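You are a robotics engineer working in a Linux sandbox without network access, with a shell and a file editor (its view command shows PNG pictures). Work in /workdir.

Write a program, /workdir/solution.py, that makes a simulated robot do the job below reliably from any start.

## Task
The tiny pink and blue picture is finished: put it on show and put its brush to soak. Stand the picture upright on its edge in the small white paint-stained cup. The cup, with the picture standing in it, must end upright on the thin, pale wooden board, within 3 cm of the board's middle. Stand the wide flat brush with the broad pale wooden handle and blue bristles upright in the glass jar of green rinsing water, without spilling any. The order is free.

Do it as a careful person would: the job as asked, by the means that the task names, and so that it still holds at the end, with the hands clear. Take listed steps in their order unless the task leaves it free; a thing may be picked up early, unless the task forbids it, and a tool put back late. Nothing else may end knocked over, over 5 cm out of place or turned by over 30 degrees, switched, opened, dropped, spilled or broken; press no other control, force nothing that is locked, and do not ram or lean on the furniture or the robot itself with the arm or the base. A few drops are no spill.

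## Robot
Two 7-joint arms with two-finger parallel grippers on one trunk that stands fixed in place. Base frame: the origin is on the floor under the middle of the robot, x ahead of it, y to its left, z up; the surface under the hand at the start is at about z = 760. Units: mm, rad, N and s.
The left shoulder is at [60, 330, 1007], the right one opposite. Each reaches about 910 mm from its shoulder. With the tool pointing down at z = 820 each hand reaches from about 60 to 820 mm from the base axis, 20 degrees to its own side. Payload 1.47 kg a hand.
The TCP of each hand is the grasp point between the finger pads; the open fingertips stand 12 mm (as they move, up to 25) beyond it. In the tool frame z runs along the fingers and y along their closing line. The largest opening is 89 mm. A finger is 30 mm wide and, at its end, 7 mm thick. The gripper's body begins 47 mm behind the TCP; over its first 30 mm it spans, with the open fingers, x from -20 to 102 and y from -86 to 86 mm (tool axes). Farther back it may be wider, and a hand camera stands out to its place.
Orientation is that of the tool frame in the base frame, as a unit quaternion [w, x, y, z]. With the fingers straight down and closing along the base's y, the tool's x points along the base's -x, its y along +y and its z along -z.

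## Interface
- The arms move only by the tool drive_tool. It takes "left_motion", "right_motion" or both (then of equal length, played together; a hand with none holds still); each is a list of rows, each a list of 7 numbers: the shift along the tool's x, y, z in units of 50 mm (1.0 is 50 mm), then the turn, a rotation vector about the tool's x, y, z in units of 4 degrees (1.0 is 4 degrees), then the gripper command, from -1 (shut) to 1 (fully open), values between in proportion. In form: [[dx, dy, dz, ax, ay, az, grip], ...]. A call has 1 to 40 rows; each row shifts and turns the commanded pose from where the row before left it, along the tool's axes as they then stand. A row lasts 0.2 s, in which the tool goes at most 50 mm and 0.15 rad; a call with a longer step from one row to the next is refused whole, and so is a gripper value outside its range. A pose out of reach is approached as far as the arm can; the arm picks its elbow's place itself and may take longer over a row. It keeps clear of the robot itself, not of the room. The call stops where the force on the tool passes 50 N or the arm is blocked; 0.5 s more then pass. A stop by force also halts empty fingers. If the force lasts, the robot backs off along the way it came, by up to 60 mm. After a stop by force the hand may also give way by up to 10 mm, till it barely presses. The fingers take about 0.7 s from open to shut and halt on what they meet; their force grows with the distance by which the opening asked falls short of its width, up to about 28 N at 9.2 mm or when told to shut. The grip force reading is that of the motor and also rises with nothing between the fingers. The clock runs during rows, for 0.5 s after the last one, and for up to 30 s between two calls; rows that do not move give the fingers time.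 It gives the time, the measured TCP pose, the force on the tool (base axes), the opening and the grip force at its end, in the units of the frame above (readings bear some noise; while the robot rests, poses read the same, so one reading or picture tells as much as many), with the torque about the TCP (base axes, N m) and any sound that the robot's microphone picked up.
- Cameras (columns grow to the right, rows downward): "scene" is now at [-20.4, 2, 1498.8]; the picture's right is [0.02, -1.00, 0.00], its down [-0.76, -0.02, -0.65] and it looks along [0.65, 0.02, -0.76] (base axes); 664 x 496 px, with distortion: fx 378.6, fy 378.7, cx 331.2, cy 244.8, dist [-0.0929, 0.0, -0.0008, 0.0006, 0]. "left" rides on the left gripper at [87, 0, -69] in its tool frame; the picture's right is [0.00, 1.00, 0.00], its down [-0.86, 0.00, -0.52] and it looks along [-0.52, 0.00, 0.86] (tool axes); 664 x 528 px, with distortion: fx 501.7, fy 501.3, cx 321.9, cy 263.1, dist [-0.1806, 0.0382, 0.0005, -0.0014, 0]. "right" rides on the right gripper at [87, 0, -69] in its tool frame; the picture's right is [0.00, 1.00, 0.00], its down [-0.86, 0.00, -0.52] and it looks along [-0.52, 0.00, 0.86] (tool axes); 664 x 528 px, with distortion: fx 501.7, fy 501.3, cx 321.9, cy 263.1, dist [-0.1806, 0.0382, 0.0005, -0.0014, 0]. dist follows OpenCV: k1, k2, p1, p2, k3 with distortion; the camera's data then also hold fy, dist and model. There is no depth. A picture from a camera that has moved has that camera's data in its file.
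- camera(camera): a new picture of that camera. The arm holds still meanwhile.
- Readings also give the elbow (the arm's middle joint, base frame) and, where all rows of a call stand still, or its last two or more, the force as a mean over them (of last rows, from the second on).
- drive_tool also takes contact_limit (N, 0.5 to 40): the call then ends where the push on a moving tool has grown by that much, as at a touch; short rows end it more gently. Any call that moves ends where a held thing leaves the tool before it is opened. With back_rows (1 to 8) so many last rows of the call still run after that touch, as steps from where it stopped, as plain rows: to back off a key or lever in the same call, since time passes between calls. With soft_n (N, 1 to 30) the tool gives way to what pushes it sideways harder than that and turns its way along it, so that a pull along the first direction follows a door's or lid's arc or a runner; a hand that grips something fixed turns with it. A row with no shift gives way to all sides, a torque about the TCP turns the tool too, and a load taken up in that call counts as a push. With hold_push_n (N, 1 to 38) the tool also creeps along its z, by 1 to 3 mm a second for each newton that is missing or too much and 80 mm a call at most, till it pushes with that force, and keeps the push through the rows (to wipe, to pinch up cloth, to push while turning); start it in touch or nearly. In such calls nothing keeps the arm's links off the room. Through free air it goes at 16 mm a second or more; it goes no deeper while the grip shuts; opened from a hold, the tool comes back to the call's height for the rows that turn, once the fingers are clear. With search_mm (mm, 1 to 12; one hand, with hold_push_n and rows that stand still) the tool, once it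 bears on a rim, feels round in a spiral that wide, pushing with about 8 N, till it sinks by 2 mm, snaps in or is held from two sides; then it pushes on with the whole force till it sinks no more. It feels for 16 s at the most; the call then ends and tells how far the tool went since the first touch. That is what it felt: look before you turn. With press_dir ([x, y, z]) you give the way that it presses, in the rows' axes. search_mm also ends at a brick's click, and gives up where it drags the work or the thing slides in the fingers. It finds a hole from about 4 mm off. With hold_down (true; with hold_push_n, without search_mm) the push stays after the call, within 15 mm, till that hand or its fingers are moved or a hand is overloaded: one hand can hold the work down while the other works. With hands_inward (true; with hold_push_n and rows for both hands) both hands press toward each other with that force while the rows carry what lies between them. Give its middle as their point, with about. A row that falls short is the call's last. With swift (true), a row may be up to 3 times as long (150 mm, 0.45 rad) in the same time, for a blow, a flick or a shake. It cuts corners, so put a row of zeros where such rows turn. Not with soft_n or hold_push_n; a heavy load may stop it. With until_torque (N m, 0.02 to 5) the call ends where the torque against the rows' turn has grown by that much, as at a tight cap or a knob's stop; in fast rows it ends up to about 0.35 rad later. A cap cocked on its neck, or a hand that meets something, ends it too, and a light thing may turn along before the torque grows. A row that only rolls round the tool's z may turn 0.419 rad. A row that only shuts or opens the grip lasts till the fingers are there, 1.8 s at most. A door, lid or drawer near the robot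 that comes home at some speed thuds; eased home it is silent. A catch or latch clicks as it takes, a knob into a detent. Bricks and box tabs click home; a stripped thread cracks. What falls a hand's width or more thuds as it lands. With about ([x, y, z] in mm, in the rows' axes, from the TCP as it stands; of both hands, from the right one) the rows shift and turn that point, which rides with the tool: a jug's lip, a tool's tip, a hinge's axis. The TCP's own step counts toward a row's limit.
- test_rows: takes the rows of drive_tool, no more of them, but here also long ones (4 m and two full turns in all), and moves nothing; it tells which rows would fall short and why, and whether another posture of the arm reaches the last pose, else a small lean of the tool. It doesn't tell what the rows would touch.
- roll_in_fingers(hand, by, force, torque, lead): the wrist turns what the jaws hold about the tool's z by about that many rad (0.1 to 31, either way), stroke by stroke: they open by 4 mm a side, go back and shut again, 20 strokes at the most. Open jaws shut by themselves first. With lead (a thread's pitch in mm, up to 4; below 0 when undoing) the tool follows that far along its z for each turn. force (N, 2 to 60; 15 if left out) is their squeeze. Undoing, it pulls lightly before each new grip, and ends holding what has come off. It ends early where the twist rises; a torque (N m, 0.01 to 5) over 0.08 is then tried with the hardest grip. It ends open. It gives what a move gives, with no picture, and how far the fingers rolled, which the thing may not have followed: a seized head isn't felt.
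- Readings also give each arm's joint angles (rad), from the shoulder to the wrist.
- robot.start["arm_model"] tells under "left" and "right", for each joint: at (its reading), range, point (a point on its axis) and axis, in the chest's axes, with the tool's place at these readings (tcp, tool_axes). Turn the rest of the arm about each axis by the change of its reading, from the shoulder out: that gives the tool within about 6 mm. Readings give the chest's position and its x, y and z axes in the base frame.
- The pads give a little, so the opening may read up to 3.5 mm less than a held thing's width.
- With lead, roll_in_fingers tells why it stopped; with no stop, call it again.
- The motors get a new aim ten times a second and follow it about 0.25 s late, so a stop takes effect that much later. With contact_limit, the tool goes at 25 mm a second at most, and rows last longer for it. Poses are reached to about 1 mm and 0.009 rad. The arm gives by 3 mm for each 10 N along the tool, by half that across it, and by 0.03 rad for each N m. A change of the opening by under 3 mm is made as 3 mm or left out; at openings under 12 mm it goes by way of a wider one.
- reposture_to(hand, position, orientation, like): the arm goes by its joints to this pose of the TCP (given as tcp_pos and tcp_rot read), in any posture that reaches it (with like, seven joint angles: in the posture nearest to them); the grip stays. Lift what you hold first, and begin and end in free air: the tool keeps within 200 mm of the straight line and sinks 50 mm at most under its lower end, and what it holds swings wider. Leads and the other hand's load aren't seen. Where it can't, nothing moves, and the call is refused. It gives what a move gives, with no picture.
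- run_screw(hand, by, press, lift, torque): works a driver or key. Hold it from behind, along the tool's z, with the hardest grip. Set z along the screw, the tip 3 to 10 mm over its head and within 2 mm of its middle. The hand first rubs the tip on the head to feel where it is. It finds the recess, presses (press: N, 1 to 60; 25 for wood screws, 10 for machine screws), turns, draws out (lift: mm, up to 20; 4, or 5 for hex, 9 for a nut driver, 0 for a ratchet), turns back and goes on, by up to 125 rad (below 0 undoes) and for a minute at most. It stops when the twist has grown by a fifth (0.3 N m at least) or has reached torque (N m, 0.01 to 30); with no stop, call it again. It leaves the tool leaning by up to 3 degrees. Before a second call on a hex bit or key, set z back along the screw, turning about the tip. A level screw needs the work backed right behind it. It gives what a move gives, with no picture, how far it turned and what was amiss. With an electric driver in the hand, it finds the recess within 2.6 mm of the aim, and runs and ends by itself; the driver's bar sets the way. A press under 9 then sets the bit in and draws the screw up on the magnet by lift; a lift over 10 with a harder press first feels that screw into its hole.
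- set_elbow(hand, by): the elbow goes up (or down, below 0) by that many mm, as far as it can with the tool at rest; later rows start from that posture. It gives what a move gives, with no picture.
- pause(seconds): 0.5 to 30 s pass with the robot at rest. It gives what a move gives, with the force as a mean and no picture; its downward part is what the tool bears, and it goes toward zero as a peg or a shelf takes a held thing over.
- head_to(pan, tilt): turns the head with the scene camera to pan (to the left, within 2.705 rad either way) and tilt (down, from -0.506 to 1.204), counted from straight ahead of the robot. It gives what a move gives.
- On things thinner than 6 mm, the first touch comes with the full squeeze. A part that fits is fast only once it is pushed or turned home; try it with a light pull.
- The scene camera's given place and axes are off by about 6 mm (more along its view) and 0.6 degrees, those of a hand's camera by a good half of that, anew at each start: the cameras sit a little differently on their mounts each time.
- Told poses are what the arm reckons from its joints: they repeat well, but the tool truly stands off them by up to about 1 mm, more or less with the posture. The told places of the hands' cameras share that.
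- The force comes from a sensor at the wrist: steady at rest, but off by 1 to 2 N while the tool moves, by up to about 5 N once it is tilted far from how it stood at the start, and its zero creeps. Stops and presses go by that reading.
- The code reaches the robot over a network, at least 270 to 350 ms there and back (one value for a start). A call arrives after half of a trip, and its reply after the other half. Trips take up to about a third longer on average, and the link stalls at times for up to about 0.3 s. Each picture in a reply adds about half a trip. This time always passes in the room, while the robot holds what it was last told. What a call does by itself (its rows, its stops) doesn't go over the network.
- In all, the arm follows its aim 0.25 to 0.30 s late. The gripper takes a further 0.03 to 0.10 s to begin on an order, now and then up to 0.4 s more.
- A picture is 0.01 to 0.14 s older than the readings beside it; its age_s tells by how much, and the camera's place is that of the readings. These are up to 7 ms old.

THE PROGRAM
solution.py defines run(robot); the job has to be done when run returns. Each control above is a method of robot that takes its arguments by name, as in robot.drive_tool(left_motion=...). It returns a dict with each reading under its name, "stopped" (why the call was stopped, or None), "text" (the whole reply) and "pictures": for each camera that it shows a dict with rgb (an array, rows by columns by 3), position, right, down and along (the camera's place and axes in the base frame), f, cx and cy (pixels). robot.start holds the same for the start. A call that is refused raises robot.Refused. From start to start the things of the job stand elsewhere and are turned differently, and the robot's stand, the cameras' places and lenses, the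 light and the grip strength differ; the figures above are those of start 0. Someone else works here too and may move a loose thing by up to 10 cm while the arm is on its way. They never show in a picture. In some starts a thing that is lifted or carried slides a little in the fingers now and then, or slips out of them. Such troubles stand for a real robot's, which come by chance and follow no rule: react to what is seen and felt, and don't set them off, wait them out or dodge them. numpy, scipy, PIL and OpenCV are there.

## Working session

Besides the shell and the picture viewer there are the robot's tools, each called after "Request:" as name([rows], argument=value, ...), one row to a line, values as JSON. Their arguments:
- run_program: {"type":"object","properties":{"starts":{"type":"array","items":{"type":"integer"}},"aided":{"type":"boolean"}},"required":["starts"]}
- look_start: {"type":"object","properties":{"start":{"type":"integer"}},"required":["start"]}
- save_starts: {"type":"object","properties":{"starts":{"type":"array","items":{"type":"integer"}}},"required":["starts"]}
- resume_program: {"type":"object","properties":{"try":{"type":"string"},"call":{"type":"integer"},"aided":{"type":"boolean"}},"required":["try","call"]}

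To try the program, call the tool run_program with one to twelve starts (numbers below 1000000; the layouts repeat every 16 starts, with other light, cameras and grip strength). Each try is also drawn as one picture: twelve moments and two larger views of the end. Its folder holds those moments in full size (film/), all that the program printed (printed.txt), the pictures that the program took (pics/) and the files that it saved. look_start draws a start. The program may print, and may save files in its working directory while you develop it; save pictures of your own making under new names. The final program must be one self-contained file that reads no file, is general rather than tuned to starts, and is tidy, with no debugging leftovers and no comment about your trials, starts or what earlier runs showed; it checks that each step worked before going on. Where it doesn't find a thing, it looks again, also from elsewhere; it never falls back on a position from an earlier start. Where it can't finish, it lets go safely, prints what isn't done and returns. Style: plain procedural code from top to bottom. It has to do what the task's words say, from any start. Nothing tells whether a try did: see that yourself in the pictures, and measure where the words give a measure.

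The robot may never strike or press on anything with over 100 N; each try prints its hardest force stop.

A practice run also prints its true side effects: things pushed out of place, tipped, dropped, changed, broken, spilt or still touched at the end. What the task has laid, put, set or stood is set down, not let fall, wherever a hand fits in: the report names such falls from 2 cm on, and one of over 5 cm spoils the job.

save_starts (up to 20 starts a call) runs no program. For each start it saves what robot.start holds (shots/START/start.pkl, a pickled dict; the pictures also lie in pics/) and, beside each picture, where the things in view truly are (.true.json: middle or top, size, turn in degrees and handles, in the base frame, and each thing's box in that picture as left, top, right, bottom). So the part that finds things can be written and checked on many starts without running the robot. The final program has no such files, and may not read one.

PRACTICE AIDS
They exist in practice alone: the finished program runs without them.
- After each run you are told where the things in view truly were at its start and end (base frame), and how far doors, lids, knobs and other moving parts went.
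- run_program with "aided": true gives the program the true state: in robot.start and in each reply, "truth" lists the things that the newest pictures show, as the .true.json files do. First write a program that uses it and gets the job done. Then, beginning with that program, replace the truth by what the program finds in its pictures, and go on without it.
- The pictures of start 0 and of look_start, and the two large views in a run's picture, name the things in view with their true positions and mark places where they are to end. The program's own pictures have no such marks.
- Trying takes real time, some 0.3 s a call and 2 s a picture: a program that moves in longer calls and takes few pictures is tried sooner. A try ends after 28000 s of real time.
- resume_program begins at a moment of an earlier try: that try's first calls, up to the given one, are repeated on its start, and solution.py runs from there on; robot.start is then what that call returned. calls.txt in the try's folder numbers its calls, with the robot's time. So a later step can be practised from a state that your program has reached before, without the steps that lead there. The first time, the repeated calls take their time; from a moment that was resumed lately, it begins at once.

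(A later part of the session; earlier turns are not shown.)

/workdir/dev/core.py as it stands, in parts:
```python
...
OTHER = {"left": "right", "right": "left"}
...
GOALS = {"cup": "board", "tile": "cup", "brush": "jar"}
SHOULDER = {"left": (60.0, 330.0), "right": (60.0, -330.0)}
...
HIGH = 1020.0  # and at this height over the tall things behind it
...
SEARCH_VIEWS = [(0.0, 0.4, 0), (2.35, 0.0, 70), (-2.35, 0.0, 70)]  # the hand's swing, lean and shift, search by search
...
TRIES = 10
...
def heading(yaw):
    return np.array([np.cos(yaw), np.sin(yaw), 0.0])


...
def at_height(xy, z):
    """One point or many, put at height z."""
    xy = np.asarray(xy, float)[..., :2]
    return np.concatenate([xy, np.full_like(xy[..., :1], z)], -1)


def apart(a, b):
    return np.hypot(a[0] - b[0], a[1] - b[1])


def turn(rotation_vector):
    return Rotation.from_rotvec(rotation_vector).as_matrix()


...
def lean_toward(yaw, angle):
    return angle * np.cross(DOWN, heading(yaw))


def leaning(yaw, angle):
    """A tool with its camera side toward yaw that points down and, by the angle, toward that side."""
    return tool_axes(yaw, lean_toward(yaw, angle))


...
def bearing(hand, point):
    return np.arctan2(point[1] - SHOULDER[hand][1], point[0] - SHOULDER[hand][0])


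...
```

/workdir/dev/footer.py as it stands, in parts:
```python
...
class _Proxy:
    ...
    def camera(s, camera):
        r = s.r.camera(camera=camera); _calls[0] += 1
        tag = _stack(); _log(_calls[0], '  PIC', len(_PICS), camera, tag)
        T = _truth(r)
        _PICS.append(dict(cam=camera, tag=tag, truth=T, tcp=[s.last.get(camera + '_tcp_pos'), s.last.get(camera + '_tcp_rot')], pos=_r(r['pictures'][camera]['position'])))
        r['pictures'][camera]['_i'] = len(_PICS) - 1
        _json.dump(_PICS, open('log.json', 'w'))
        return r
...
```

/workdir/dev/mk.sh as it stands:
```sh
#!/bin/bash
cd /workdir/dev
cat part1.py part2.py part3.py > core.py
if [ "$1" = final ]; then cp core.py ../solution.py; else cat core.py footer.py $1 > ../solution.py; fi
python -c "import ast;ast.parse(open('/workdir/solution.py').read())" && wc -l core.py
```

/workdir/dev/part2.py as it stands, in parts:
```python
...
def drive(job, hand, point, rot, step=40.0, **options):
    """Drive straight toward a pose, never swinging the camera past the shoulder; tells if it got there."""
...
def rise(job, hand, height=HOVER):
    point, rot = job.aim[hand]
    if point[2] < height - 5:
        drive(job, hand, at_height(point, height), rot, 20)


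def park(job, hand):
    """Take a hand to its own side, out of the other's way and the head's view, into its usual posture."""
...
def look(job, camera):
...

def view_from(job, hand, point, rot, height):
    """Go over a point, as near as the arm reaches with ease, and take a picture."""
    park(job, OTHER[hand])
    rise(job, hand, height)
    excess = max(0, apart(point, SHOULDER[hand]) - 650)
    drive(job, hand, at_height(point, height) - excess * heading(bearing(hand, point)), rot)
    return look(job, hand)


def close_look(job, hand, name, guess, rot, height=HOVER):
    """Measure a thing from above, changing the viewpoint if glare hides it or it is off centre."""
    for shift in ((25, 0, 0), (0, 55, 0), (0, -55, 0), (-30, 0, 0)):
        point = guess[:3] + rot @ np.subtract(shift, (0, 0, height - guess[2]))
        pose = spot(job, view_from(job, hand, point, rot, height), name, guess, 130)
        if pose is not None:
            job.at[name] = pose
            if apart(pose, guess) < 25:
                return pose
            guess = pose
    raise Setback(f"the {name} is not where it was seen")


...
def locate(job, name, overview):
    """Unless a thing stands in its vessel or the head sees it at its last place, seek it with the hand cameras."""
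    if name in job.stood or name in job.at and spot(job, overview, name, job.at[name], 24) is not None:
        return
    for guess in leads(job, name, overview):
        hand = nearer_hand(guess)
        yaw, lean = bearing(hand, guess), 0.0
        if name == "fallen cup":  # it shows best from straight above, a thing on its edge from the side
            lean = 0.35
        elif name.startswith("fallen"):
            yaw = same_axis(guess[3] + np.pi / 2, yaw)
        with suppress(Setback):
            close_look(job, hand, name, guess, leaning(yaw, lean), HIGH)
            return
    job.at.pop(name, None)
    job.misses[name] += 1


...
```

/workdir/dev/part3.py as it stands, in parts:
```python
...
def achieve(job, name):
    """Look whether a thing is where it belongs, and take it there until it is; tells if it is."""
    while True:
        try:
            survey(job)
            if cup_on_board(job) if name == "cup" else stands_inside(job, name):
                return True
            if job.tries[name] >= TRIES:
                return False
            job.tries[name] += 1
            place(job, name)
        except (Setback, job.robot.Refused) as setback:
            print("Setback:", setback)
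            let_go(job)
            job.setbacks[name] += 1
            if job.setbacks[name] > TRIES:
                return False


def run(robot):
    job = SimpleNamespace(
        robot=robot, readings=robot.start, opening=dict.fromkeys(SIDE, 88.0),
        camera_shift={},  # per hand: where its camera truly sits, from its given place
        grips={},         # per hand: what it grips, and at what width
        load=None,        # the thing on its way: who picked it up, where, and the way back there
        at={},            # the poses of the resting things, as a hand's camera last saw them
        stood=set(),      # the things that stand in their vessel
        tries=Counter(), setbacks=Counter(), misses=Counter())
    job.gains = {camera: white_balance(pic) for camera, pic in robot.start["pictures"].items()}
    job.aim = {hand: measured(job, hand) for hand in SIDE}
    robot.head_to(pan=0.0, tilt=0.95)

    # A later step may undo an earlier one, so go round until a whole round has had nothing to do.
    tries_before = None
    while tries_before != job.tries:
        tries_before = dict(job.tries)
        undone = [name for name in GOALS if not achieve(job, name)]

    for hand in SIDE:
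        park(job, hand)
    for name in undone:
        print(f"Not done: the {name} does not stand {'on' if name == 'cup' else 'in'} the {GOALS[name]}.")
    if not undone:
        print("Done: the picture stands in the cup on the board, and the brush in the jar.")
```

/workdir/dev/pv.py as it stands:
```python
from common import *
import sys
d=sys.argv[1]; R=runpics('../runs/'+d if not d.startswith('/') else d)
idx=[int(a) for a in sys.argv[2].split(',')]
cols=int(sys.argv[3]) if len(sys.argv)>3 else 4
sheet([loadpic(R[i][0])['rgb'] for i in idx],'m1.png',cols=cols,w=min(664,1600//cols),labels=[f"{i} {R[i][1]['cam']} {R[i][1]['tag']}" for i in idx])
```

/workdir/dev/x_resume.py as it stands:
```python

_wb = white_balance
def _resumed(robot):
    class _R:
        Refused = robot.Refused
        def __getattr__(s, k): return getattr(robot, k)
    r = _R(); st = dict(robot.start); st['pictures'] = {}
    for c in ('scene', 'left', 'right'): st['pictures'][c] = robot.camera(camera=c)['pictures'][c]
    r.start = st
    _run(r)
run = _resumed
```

```bash
cd /workdir/dev; ./mk.sh final >/dev/null; cp old/v33/solution.py ../solution.py; for s in 163 164 165; do echo == $s; awk '/far cup placed/{f=1} f' ../runs/038_start$s/log.txt | grep -A1 "PIC" | grep -v "^--" | paste - - | cut -c1-170 | head -16; done; awk '/far cup placed/{f=1} f' ../runs/038_start165/log.txt | grep "find cup" | head -3
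```

```text
== 163
52   PIC 15 scene survey/look_over	      sfind board score 1.00 [428.1, -12.5, 773.7, 96] err [-8.9, -11.5, 4.7] next 0.13
54   PIC 16 right survey/locate/close_look	      find board score 1.00 [433.4, 5.9, 770.8, 97] err [-3.6, 6.9, 1.8] next 0.13
57   PIC 17 left survey/locate/close_look	      find cup score 0.10 [739.0, 59.2, 814.6, 0] err [1.0, 4.2, -5.4] 
59   PIC 18 left survey/locate/close_look	      find cup score 0.11 [739.1, 58.6, 815.5, 0] err [1.1, 3.6, -4.5] 
61   PIC 19 left survey/locate/close_look	      find cup score 0.11 [739.3, 59.2, 815.5, 0] err [1.3, 4.2, -4.5] 
63   PIC 20 left survey/locate/close_look	      find cup score 0.11 [739.3, 59.1, 815.0, 0] err [1.3, 4.1, -5.0] 
66   PIC 21 right survey/locate/close_look	      find cup score 0.13 [659.2, -166.7, 819.9, 0] err [-78.8, -221.7, -0.1] next 0.12
68   PIC 22 right survey/locate/close_look	      find cup score 0.14 [637.9, -195.9, 819.1, 0] err [-100.1, -250.9, -0.9] next 0.11
70   PIC 23 right survey/locate/close_look	      find cup score 0.17 [620.7, -271.0, 808.7, 0] err [-117.3, -326.0, -11.3] 
72   PIC 24 right survey/locate/close_look	      find cup score 0.16 [659.4, -166.7, 820.8, 0] err [-78.6, -221.7, 0.8] next 0.14
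75   PIC 25 left survey/locate/leads	      find cup score 0.22 [738.4, 56.7, 819.9, 0] err [0.4, 1.7, -0.1] 
77   PIC 26 left survey/locate/close_look	      find cup score 0.12 [738.9, 59.2, 814.9, 0] err [0.9, 4.2, -5.1] 
79   PIC 27 left survey/locate/close_look	      find cup score 0.00 None  
81   PIC 28 left survey/locate/close_look	      find cup score 0.11 [739.2, 59.3, 814.8, 0] err [1.2, 4.3, -5.2] 
83   PIC 29 left survey/locate/close_look	      find cup score 0.11 [738.8, 59.4, 814.4, 0] err [0.8, 4.4, -5.6] 
86   PIC 30 right survey/locate/leads	      find cup score 0.15 [621.7, -290.9, 820.5, 0] err [-116.3, -345.9, 0.5] next 0.10
== 164
64   PIC 20 scene survey/look_over	      sfind board score 1.00 [510.9, 124.1, 770.9, 126] err [-6.1, 4.1, 1.9] next 0.12
66   PIC 21 left survey/locate/close_look	      find board score 1.00 [515.9, 121.9, 764.2, 126] err [-1.1, 1.9, -4.8] next 0.12
69   PIC 22 right survey/locate/close_look	      find cup score 0.12 [720.6, -20.4, 820.0, 0] err [3.6, -0.4, 0.0] 
71   PIC 23 right survey/locate/close_look	      find cup score 0.12 [754.9, -151.6, 809.7, 0] err [37.9, -131.6, -10.3] next 0.10
73   PIC 24 right survey/locate/close_look	      find cup score 0.00 None  
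75   PIC 25 right survey/locate/close_look	      find cup score 0.12 [720.4, -20.6, 820.0, 0] err [3.4, -0.6, 0.0] 
77   PIC 26 right survey/locate/close_look	      find cup score 0.00 None  
79   PIC 27 right survey/locate/close_look	      find cup score 0.12 [434.8, -299.1, 806.6, 0] err [-282.2, -279.1, -13.4] next 0.12
81   PIC 28 right survey/locate/close_look	      find cup score 0.11 [465.0, -297.2, 818.8, 0] err [-252.0, -277.2, -1.2] 
83   PIC 29 right survey/locate/close_look	      find cup score 0.12 [435.4, -291.4, 813.1, 0] err [-281.6, -271.4, -6.9] next 0.12
85   PIC 30 right survey/locate/close_look	      find cup score 0.10 [432.9, -306.6, 825.2, 0] err [-284.1, -286.6, 5.2] 
87   PIC 31 right survey/locate/close_look	      find cup score 0.00 None  
89   PIC 32 right survey/locate/close_look	      find cup score 0.00 None  
91   PIC 33 right survey/locate/close_look	      find cup score 0.00 None  
94   PIC 34 left survey/locate/leads	      find cup score 0.00 None  
97   PIC 35 right survey/locate/leads	      find cup score 0.00 None  
== 165
63   PIC 20 scene survey/look_over	      sfind board score 1.00 [528.2, 38.5, 767.1, 79] err [-1.8, -7.5, -1.9] next 0.12
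65   PIC 21 left survey/locate/close_look	      find board score 1.00 [531.3, 46.4, 767.4, 79] err [1.3, 0.4, -1.6] next 0.13
68   PIC 22 right survey/locate/close_look	      find cup score 0.10 [744.6, -129.4, 813.5, 0] err [22.6, -118.4, -6.5] 
70   PIC 23 right survey/locate/close_look	      find cup score 0.12 [748.3, -146.5, 812.9, 0] err [26.3, -135.5, -7.1] 
72   PIC 24 right survey/locate/close_look	      find cup score 0.00 None  
74   PIC 25 right survey/locate/close_look	      find cup score 0.10 [719.2, -8.9, 819.1, 0] err [-2.8, 2.1, -0.9] 
76   PIC 26 right survey/locate/close_look	      find cup score 0.12 [764.3, -254.5, 818.6, 0] err [42.3, -243.5, -1.4] next 0.11
78   PIC 27 right survey/locate/close_look	      find cup score 0.13 [663.9, -257.2, 829.5, 0] err [-58.1, -246.2, 9.5] next 0.11
80   PIC 28 right survey/locate/close_look	      find cup score 0.10 [669.1, -252.4, 822.9, 0] err [-52.9, -241.4, 2.9] next 0.10
82   PIC 29 right survey/locate/close_look	      find cup score 0.14 [682.2, -274.0, 832.4, 0] err [-39.8, -263.0, 12.4] next 0.13
84   PIC 30 right survey/locate/close_look	      find cup score 0.19 [473.9, -224.0, 822.5, 0] err [-248.1, -213.0, 2.5] 
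86   PIC 31 right survey/locate/close_look	      find cup score 0.15 [660.2, -214.9, 828.7, 0] err [-61.8, -203.9, 8.7] 
88   PIC 32 right survey/locate/close_look	      find cup score 0.13 [472.9, -224.5, 820.8, 0] err [-249.1, -213.5, 0.8] 
90   PIC 33 right survey/locate/close_look	      find cup score 0.13 [654.1, -211.8, 825.2, 0] err [-67.9, -200.8, 5.2] 
93   PIC 34 left survey/locate/leads	      find cup score 0.00 None  
96   PIC 35 right survey/locate/leads	      find cup score 0.00 None  
      sfind cup score 1.00 [714.0, -18.2, 821.5, 0] err [-8.0, -7.2, 1.5] next 0.26
      find cup score 0.10 [744.6, -129.4, 813.5, 0] err [22.6, -118.4, -6.5] 
      find cup score 0.12 [748.3, -146.5, 812.9, 0] err [26.3, -135.5, -7.1] 
```

```bash
cd /workdir/dev; python pv.py 038_start165 20,22,25 3; cp m1.png m2.png;  python pv.py 038_start163 15,17,25 3; python -c "
import cv2,numpy as np
a,b=cv2.imread('m2.png'),cv2.imread('m1.png'); cv2.imwrite('m1.png',np.vstack([a,b]))"; du -sh ../runs/038*; df -h /workdir | tail -1
```

```text
613M	../runs/038_start163
570M	../runs/038_start164
511M	../runs/038_start165
/dev/vda        252G  7.1G   75G   9% /
```

View /workdir/dev/m1.png

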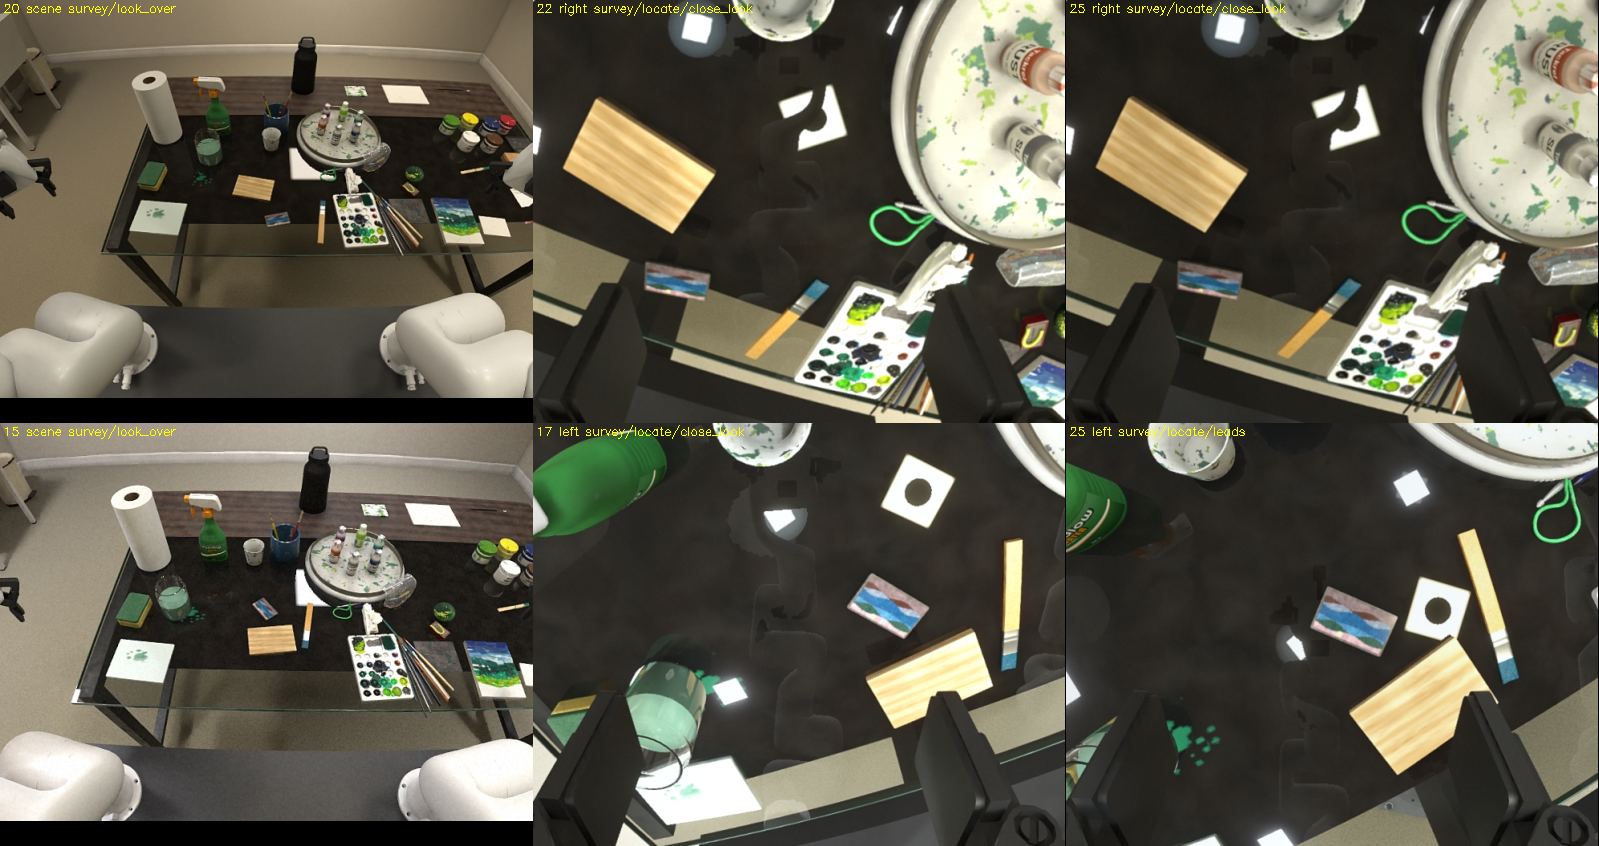

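```bash
cd /workdir/dev; python - <<'E'
s=open('part2.py').read()
old=s[s.index("def view_from("):s.index("def close_look")]
new='''def view_from(job, hand, point, rot, height):
    """Go over a point, or as near as the arm reaches with ease and lean out toward it, and take a picture."""
    park(job, OTHER[hand])
    rise(job, hand, height)
    outward, excess = bearing(hand, point), max(0, apart(point, SHOULDER[hand]) - 650)
    lean = lean_toward(outward, min(excess / 250, 0.5))
    drive(job, hand, at_height(point, height) - excess * heading(outward), turn(lean) @ rot)
    return look(job, hand)


'''
s=s.replace(old,new)
old='''            close_look(job, hand, name, guess, leaning(yaw, lean), HIGH)
            return
'''
assert old in s
s=s.replace(old,'''            close_look(job, hand, name, guess, leaning(yaw, lean), HIGH)
            job.misses[name] = 0
            return
''')
open('part2.py','w').write(s)
s=open('part3.py').read()
old="            if job.setbacks[name] > TRIES:\n"
assert old in s
s=s.replace(old,"            if job.setbacks[name] > TRIES or max(job.misses[name], job.misses[GOALS[name]]) > len(SEARCH_VIEWS):\n")
old="        tries=Counter(), setbacks=Counter(), misses=Counter())\n"
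assert old in s
s=s.replace(old,"        misses=Counter(),  # per thing: the searches in a row that did not find it\n        tries=Counter(), setbacks=Counter())\n")
for a in ("camera_shift={},  #","grips={},         #","load=None,        #","at={},            #","stood=set(),      #"):
    assert a in s; s=s.replace(a,a[:-1]+" #")
open('part3.py','w').write(s)
s=open('footer.py').read()
s=s.replace("        r = s.r.camera(camera=camera); _calls[0] += 1\n","        if _calls[0] > 420: raise RuntimeError('dev limit')\n        r = s.r.camera(camera=camera); _calls[0] += 1\n")
open('footer.py','w').write(s)
E
./mk.sh x_resume.py; awk 'length>120' core.py; for s in 163 164 165; do grep -B3 "far cup placed" ../runs/038_start$s/log.txt | cut -c1-100 | grep PIC; done; sed -n 48,52p ../runs/038_start163/calls.txt; find ../runs/038_start16*/pics -name '*' -type f | awk -F/ '{n=$NF; sub(/_.*/,"",n); if (n+0>300) print}' | xargs rm -f; du -sh ../runs/038*
```

```text
965 core.py
50   PIC 14 scene look_over
62   PIC 19 scene look_over
61   PIC 19 scene look_over
48 136.4 s drive_tool
49 138.0 s reposture_to
50 138.4 s camera
51 140.0 s head_to
52 140.4 s camera
58M	../runs/038_start163
58M	../runs/038_start164
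56M	../runs/038_start165
```

Request:
resume_program(try="038_start163", call=50, aided=true)

```text
start 163: the program ran to its end; ended at 566 s after 174 calls; force stops 0; side effects: none; picture: runs/039_start163/film.png
truly, at the start (base frame, mm): acrylic picture tile middle [541.0, 18.0, 762.0], turned 90.0 degrees; white mixing cup middle [637.0, 50.0, 790.0], turned -63.0 degrees; birch plaque middle [437.0, -1.0, 764.0], turned 97.0 degrees; flat wash brush middle [489.0, -99.0, 763.0], turned 171.0 degrees; rinsing jar middle [535.0, 265.0, 812.0], turned 8.0 degrees; frosted mixing slab middle [370.0, 330.0, 763.0], turned -95.0 degrees
truly, at the end (base frame, mm): acrylic picture tile middle [439.0, -2.0, 808.0], turned 131.0 degrees; white mixing cup middle [438.0, -1.0, 799.0], turned -75.0 degrees; birch plaque middle [437.0, -1.0, 764.0], turned 97.0 degrees; flat wash brush middle [511.0, 268.0, 838.0], turned -8.0 degrees; rinsing jar middle [535.0, 265.0, 812.0], turned 8.0 degrees; unfinished landscape painting middle [355.0, -575.0, 766.0], turned -93.0 degrees; cream liner brush middle [374.0, -399.0, 764.0], turned 32.0 degrees; blue flat brush middle [345.0, -390.0, 771.0], turned 24.0 degrees; grey mixing plate middle [395.0, -435.0, 760.0], turned -90.0 degrees; birch spotter brush middle [367.0, -385.0, 765.0], turned 26.0 degrees; amber round brush middle [355.0, -382.0, 764.0], turned 26.0 degrees; black rigger brush middle [354.0, -367.0, 769.0], turned 19.0 degrees; black long brush middle [338.0, -374.0, 763.0], turned 19.0 degrees; silver shader brush middle [326.0, -357.0, 764.0], turned 12.0 degrees; yellow yarn scrap middle [470.0, -452.0, 776.0]; slate blue brush middle [352.0, -360.0, 763.0], turned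 14.0 degrees
truly, parts that move: water mister trigger turns from 0 (shut) to 20 (open) degrees: -0 at the start, -0 to -0 on the way, -0 at the end
Setback: the cup is not where it was seen
Done: the picture stands in the cup on the board, and the brush in the jar.
```

Request:
resume_program(try="038_start165", call=61, aided=true)

```text
start 165: the program ran to its end; ended at 529 s after 167 calls; force stops 0; side effects: none; picture: runs/040_start165/film.png
truly, at the start (base frame, mm): acrylic picture tile middle [414.0, -27.0, 762.0], turned 155.0 degrees; white mixing cup middle [642.0, -74.0, 790.0], turned -51.0 degrees; birch plaque middle [530.0, 46.0, 764.0], turned 78.0 degrees; flat wash brush middle [409.0, -158.0, 763.0], turned -9.0 degrees; rinsing jar middle [666.0, 200.0, 812.0], turned -167.0 degrees; paint palette middle [414.0, -271.0, 765.0], turned -86.0 degrees
truly, at the end (base frame, mm): acrylic picture tile middle [530.0, 45.0, 808.0], turned 59.0 degrees; white mixing cup middle [530.0, 46.0, 799.0], turned -42.0 degrees; birch plaque middle [530.0, 46.0, 764.0], turned 78.0 degrees; flat wash brush middle [643.0, 204.0, 838.0], turned -12.0 degrees; rinsing jar middle [666.0, 200.0, 812.0], turned -167.0 degrees; unfinished landscape painting middle [405.0, -575.0, 766.0], turned -93.0 degrees; blue flat brush middle [395.0, -390.0, 771.0], turned 24.0 degrees; cream liner brush middle [424.0, -399.0, 764.0], turned 32.0 degrees; birch spotter brush middle [417.0, -385.0, 765.0], turned 26.0 degrees; black long brush middle [388.0, -374.0, 763.0], turned 19.0 degrees; amber round brush middle [405.0, -382.0, 764.0], turned 26.0 degrees; black rigger brush middle [404.0, -367.0, 769.0], turned 19.0 degrees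; grey mixing plate middle [445.0, -435.0, 760.0], turned -90.0 degrees; silver shader brush middle [376.0, -357.0, 764.0], turned 12.0 degrees; black detail brush middle [355.0, -351.0, 762.0], turned 8.0 degrees; slate blue brush middle [402.0, -360.0, 763.0], turned 14.0 degrees
truly, parts that move: water mister trigger turns from 0 (shut) to 20 (open) degrees: -0 at the start, -0 to -0 on the way, -0 at the end
Setback: the brush has slipped in the left hand
Done: the picture stands in the cup on the board, and the brush in the jar.
```

```bash
cd /workdir/dev; grep -n "find cup\|plan_cup\|!!\|truth cup\|move_cup/[fmg]\|find board" ../runs/039_start163/log.txt | head -48 | cut -c1-175; echo; grep -n "find cup\|plan_cup\|!!\|truth cup\|move_cup/[fmg]\|find board" ../runs/040_start165/log.txt | head -28 | cut -c1-175
```

```text
3:      truth cup [738.0, 55.0, 790.0] tilt 0 yaw -55.0
7:      sfind board score 1.00 [428.5, -12.6, 773.4, 96] err [-8.5, -11.6, 4.4] next 0.19
10:      find board score 1.00 [433.3, 5.9, 771.1, 97] err [-3.7, 6.9, 2.1] next 0.21
11:      sfind cup score 0.89 [734.3, 39.7, 823.1, 0] err [-3.7, -15.3, 3.1] next 0.26
15:      find cup score 0.88 [741.7, 58.3, 813.0, 0] err [3.7, 3.3, -7.0] 
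24:      find board score 1.00 [431.8, 2.0, 765.2, 97] err [-5.2, 3.0, -3.8] next 0.15
27:      find board score 1.00 [439.7, 2.1, 763.9, 97] err [2.7, 3.1, -5.1] next 0.15
30:      find board score 0.99 [437.1, -4.5, 762.7, 97] err [0.1, -3.5, -6.3] next 0.21
54:      plan_cup () ('left', np.float64(-2.792526803190927), np.float64(-0.2), array([587.49267376,  32.06670082, 792.04634244]))
57:      find board score 0.99 [436.7, -0.1, 768.7, 97] err [-0.3, 0.9, -0.3] next 0.13
60:      find cup score 0.79 [736.7, 56.0, 820.4, 0] err [-1.3, 1.0, 0.4] 
61:36 242.3 move_cup/move L [735.9, 56.1, 901.4] w 80.3 0.0 F [-1.1, 0.1, -0.4] q7 -2.852 E [287.0, 204.0, 1152.0]  
62:37 246.4 move_cup/feel L [736.7, 56.1, 843.8] w 80.3 0.1 F [-0.9, 0.3, -0.3] q7 -2.878 E [292.0, 196.0, 1137.0]  
64:      truth cup [646.0, 86.0, 790.0] tilt 0 yaw -57.0
65:      find cup score 0.00 None  
69:      find cup score 0.41 [646.3, 86.4, 819.7, 0] err [0.3, 0.4, -0.3] 
72:      find cup score 0.23 [646.1, 86.7, 819.9, 0] err [0.1, 0.7, -0.1] 
75:      find cup score 0.36 [646.4, 86.5, 819.7, 0] err [0.4, 0.5, -0.3] 
78:      find cup score 0.00 None  
79:!! Setback: the cup is not where it was seen
83:      sfind board score 1.00 [428.4, -12.4, 773.8, 96] err [-8.6, -11.4, 4.8] next 0.12
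84:      sfind cup score 0.00 None  
87:      find cup score 0.86 [644.9, 86.0, 819.6, 0] err [-1.1, 0.0, -0.4] 
90:      find cup score 0.72 [644.6, 85.7, 820.0, 0] err [-1.4, -0.3, 0.0] 
94:      plan_cup () ('left', np.float64(-2.792526803190927), np.float64(-0.0), array([540.63470571,  42.8193546 , 794.36082388]))
97:      find board score 1.00 [436.7, -0.5, 768.3, 97] err [-0.3, 0.5, -0.7] next 0.13
100:      find cup score 0.89 [644.6, 86.5, 820.1, 0] err [-1.4, 0.5, 0.1] 
101:59 289.3 move_cup/move L [644.9, 86.4, 899.8] w 80.3 0.1 F [-0.8, 0.0, -0.4] q7 -2.843 E [252.0, 235.0, 1214.0]  
102:60 292.6 move_cup/feel L [645.0, 87.0, 844.0] w 80.3 0.1 F [-0.8, -0.1, -0.2] q7 -2.859 E [261.0, 227.0, 1201.0]  
104:      find cup score 0.74 [644.6, 87.0, 819.9, 0] err [-1.4, 1.0, -0.1] 
105:62 295.6 move_cup/feel L [645.6, 86.5, 817.6] w 80.3 0.0 F [-0.7, 0.1, -0.4] q7 -2.859 E [267.0, 224.0, 1193.0]  
106:63 296.9 move_cup/grip/set_fingers L [645.8, 87.1, 818.4] w 60.9 14.5 F [-0.8, 0.0, 0.1] q7 -2.866 E [267.0, 226.0, 1194.0]  
107:64 298.3 move_cup/move L [644.9, 86.8, 833.2] w 60.9 14.7 F [-0.8, 0.0, -0.7] q7 -2.852 E [263.0, 228.0, 1199.0]  
108:65 300.8 move_cup/move L [540.5, 43.5, 833.4] w 61.2 12.7 F [-0.8, 0.1, -0.5] q7 -2.838 E [204.0, 230.0, 1248.0]  
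109:66 303.4 move_cup/move L [436.8, -0.7, 832.4] w 61.2 12.5 F [-0.9, -0.1, -0.4] q7 -2.798 E [159.0, 241.0, 1273.0]  
111:      truth cup [437.0, 0.0, 805.0] tilt 1 yaw -75.0
112:      find board score 0.34 [437.4, -0.3, 768.4, 97] err [0.4, 0.7, -0.6] 
113:68 306.4 move_cup/feel L [437.4, -1.2, 827.6] w 61.2 12.3 F [-0.7, 0.0, 0.1] q7 -2.796 E [161.0, 240.0, 1272.0] TOUCH 
119:      truth cup [438.0, -1.0, 799.0] tilt 0 yaw -75.0
120:      sfind board score 0.55 [427.7, -12.3, 773.4, 96] err [-9.3, -11.3, 4.4] next 0.14
121:      sfind cup score 0.56 [435.8, -12.3, 827.7, 0] err [-2.2, -11.3, -1.3] next 0.10
127:      find cup score 0.84 [436.8, -1.5, 829.1, 0] err [-1.2, -0.5, 0.1] 
130:      find board score 0.35 [437.0, -1.7, 769.0, 97] err [0.0, -0.7, -0.0] 
133:      sfind board score 0.55 [428.1, -12.6, 772.8, 96] err [-8.9, -11.6, 3.8] next 0.14
134:      sfind cup score 0.56 [434.5, -12.2, 829.0, 0] err [-3.5, -11.2, -0.0] 
162:      find cup score 0.72 [437.6, -0.3, 829.0, 0] err [-0.4, 0.7, 0.0] 
167:      find cup score 0.73 [438.2, -0.6, 829.1, 0] err [0.2, 0.4, 0.1] 
172:      find cup score 0.55 [438.5, -0.4, 829.1, 0] err [0.5, 0.6, 0.1] 

3:      truth cup [722.0, -11.0, 790.0] tilt 0 yaw -55.0
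7:      sfind board score 1.00 [528.3, 38.6, 767.1, 78] err [-1.7, -7.4, -1.9] next 0.12
10:      find board score 1.00 [531.1, 46.6, 767.2, 78] err [1.1, 0.6, -1.8] next 0.11
11:      sfind cup score 1.00 [714.3, -18.1, 821.3, 0] err [-7.7, -7.1, 1.3] next 0.24
15:      find cup score 0.86 [719.9, -8.1, 817.9, 0] err [-2.1, 2.9, -2.1] 
23:      find board score 1.00 [526.9, 47.3, 768.3, 78] err [-3.1, 1.3, -0.7] next 0.16
26:      find board score 0.92 [530.8, 46.8, 766.1, 78] err [0.8, 0.8, -2.9] next 0.11
29:      find board score 1.00 [529.8, 42.6, 766.4, 79] err [-0.2, -3.4, -2.6] next 0.17
53:      plan_cup () ('right', np.float64(2.792526803190927), np.float64(-0.2), array([625.51526923,  19.22947325, 792.55664136]))
57:      find board score 1.00 [529.6, 46.3, 769.3, 78] err [-0.4, 0.3, 0.3] next 0.17
60:      find cup score 0.89 [721.1, -10.4, 820.7, 0] err [-0.9, 0.6, 0.7] 
61:36 246.0 move_cup/move R [721.1, -10.3, 900.7] w 79.6 0.2 F [0.2, 0.4, -0.2] q7 -2.95 E [276.0, -167.0, 1132.0]  
62:37 250.0 move_cup/feel R [721.4, -11.6, 843.0] w 79.6 0.1 F [0.4, 0.0, -0.5] q7 -2.995 E [276.0, -158.0, 1120.0]  
64:      find cup score 0.69 [722.2, -10.1, 820.4, 0] err [0.2, 0.9, 0.4] 
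65:39 252.8 move_cup/feel R [722.2, -10.8, 817.4] w 79.6 0.0 F [0.4, 0.0, -0.1] q7 -2.991 E [277.0, -155.0, 1110.0]  
66:40 254.6 move_cup/grip/set_fingers R [722.1, -10.5, 818.1] w 61.6 15.1 F [0.5, 0.0, 0.2] q7 -2.991 E [277.0, -155.0, 1111.0]  
67:41 255.8 move_cup/move R [722.6, -9.9, 833.0] w 61.6 15.8 F [0.5, 0.3, -0.4] q7 -2.983 E [278.0, -158.0, 1113.0]  
68:42 258.2 move_cup/move R [626.0, 18.9, 833.0] w 61.6 15.0 F [-0.2, 0.0, -0.3] q7 -2.948 E [217.0, -160.0, 1195.0]  
69:43 260.4 move_cup/move R [529.8, 46.1, 833.2] w 61.6 15.5 F [0.6, -0.3, -0.5] q7 -2.889 E [171.0, -180.0, 1239.0]  
71:      truth cup [530.0, 45.0, 805.0] tilt 0 yaw -42.0
72:      find board score 0.44 [530.1, 47.2, 769.0, 78] err [0.1, 1.2, -0.0] 
73:45 263.1 move_cup/feel R [530.4, 47.4, 827.1] w 61.6 15.8 F [-0.2, -0.2, 0.1] q7 -2.89 E [173.0, -178.0, 1237.0] TOUCH 
78:      truth cup [531.0, 46.0, 799.0] tilt 0 yaw -42.0
79:      sfind board score 0.53 [527.9, 38.9, 767.5, 78] err [-2.1, -7.1, -1.5] next 0.13
80:      sfind cup score 0.43 [527.9, 39.5, 828.9, 0] err [-3.1, -6.5, -0.1] 
86:      find cup score 0.75 [530.3, 45.9, 829.2, 0] err [-0.7, -0.1, 0.2] 
89:      find board score 0.51 [529.1, 45.6, 768.7, 78] err [-0.9, -0.4, -0.3] 
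92:      sfind board score 0.53 [528.1, 38.6, 767.4, 78] err [-1.9, -7.4, -1.6] next 0.13
```

```bash
cd /workdir/dev; ./mk.sh final; awk 'length>120' ../solution.py; mkdir -p old/v41; cp part*.py ../solution.py old/v41/; diff old/v33/solution.py ../solution.py
```

```text
965 core.py
8a9
> from itertools import product
60a62
> WRIST = 250.0  # how far the wrist is behind the TCP
450c452
<     """Go over a point, as near as the arm reaches with ease, and take a picture."""
---
>     """Go over a point, or as near as the arm reaches with ease and lean out toward it, and take a picture."""
453,454c455,457
<     excess = max(0, apart(point, SHOULDER[hand]) - 650)
<     drive(job, hand, at_height(point, height) - excess * heading(bearing(hand, point)), rot)
---
>     outward, excess = bearing(hand, point), max(0, apart(point, SHOULDER[hand]) - 650)
>     lean = lean_toward(outward, min(excess / 250, 0.5))
>     drive(job, hand, at_height(point, height) - excess * heading(outward), turn(lean) @ rot)
519a523
>             job.misses[name] = 0
613c617
<     """The hand, its camera's swing from the arm's bearing, and the point by way of which the cup goes."""
---
>     """The hand, its camera's swing from the arm's bearing, its lean, and the point by way of which the cup goes."""
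617,626c621,631
<     for hand in SIDE:
<         for swing in np.radians(range(-160, 161, 10)):
<             for detour in (0, -80, 80, -160, 160):
<                 via = (cup + board) / 2 + detour * heading(np.arctan2(*(board - cup)[1::-1]) + np.pi / 2)
<                 via = np.clip(via, places.min(0), places.max(0))  # outside the work area lies clutter
<                 way = [cup - (0, 0, 2), *at_height(np.linspace([cup, via], [via, board], 6).reshape(-1, 3), CUP_CARRY),
<                        board + (0, 0, 58)]
<                 points = np.vstack([p + shape @ tool_axes(bearing(hand, p) + swing).T for p in way])
<                 merit = clearance(job, points, ["cup", "board"]) + sum(ease(hand, p) for p in (cup, via, board))
<                 plans.append((merit - 0.02 * abs(detour) - 0.5 * abs(swing), hand, swing, via))
---
>     for hand, swing, detour in product(SIDE, np.radians(range(-160, 161, 10)), (0, -80, 80, -160, 160)):
>         far = apart(cup, SHOULDER[hand]) > 680
>         lean = far * np.copysign(0.2, np.cos(swing))  # a hand that leans outward reaches farther
>         via = (cup + board) / 2 + detour * heading(np.arctan2(*(board - cup)[1::-1]) + np.pi / 2)
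>         via = np.clip(via, places.min(0), places.max(0))  # outside the work area lies clutter
>         carry = at_height(np.linspace([cup, via], [via, board], 6).reshape(-1, 3), CUP_CARRY)
>         points = np.vstack([p + shape @ leaning(bearing(hand, p) + swing, lean).T
>                             for p in (cup - (0, 0, 2), *carry, board + (0, 0, 58))])
>         reach = sum(ease(hand, p - WRIST * lean * heading(bearing(hand, p) + swing)) for p in (cup, via, board))
>         merit = clearance(job, points, ["cup", "board"]) + reach - 0.02 * abs(detour) - 0.5 * abs(swing) - 15 * far
>         plans.append((merit, hand, swing, lean, via))
680c685
<     hand, swing, via = plan_cup(job)
---
>     hand, swing, lean, via = plan_cup(job)
683c688
<         return tool_axes(bearing(hand, point) + swing)
---
>         return leaning(bearing(hand, point) + swing, lean)
931c936
<             if job.setbacks[name] > TRIES:
---
>             if job.setbacks[name] > TRIES or max(job.misses[name], job.misses[GOALS[name]]) > len(SEARCH_VIEWS):
938,943c943,949
<         camera_shift={},  # per hand: where its camera truly sits, from its given place
<         grips={},         # per hand: what it grips, and at what width
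<         load=None,        # the thing on its way: who picked it up, where, and the way back there
<         at={},            # the poses of the resting things, as a hand's camera last saw them
<         stood=set(),      # the things that stand in their vessel
<         tries=Counter(), setbacks=Counter(), misses=Counter())
---
>         camera_shift={},   # per hand: where its camera truly sits, from its given place
>         grips={},          # per hand: what it grips, and at what width
>         load=None,         # the thing on its way: who picked it up, where, and the way back there
>         at={},             # the poses of the resting things, as a hand's camera last saw them
>         stood=set(),       # the things that stand in their vessel
>         misses=Counter(),  # per thing: the searches in a row that did not find it
>         tries=Counter(), setbacks=Counter())
```

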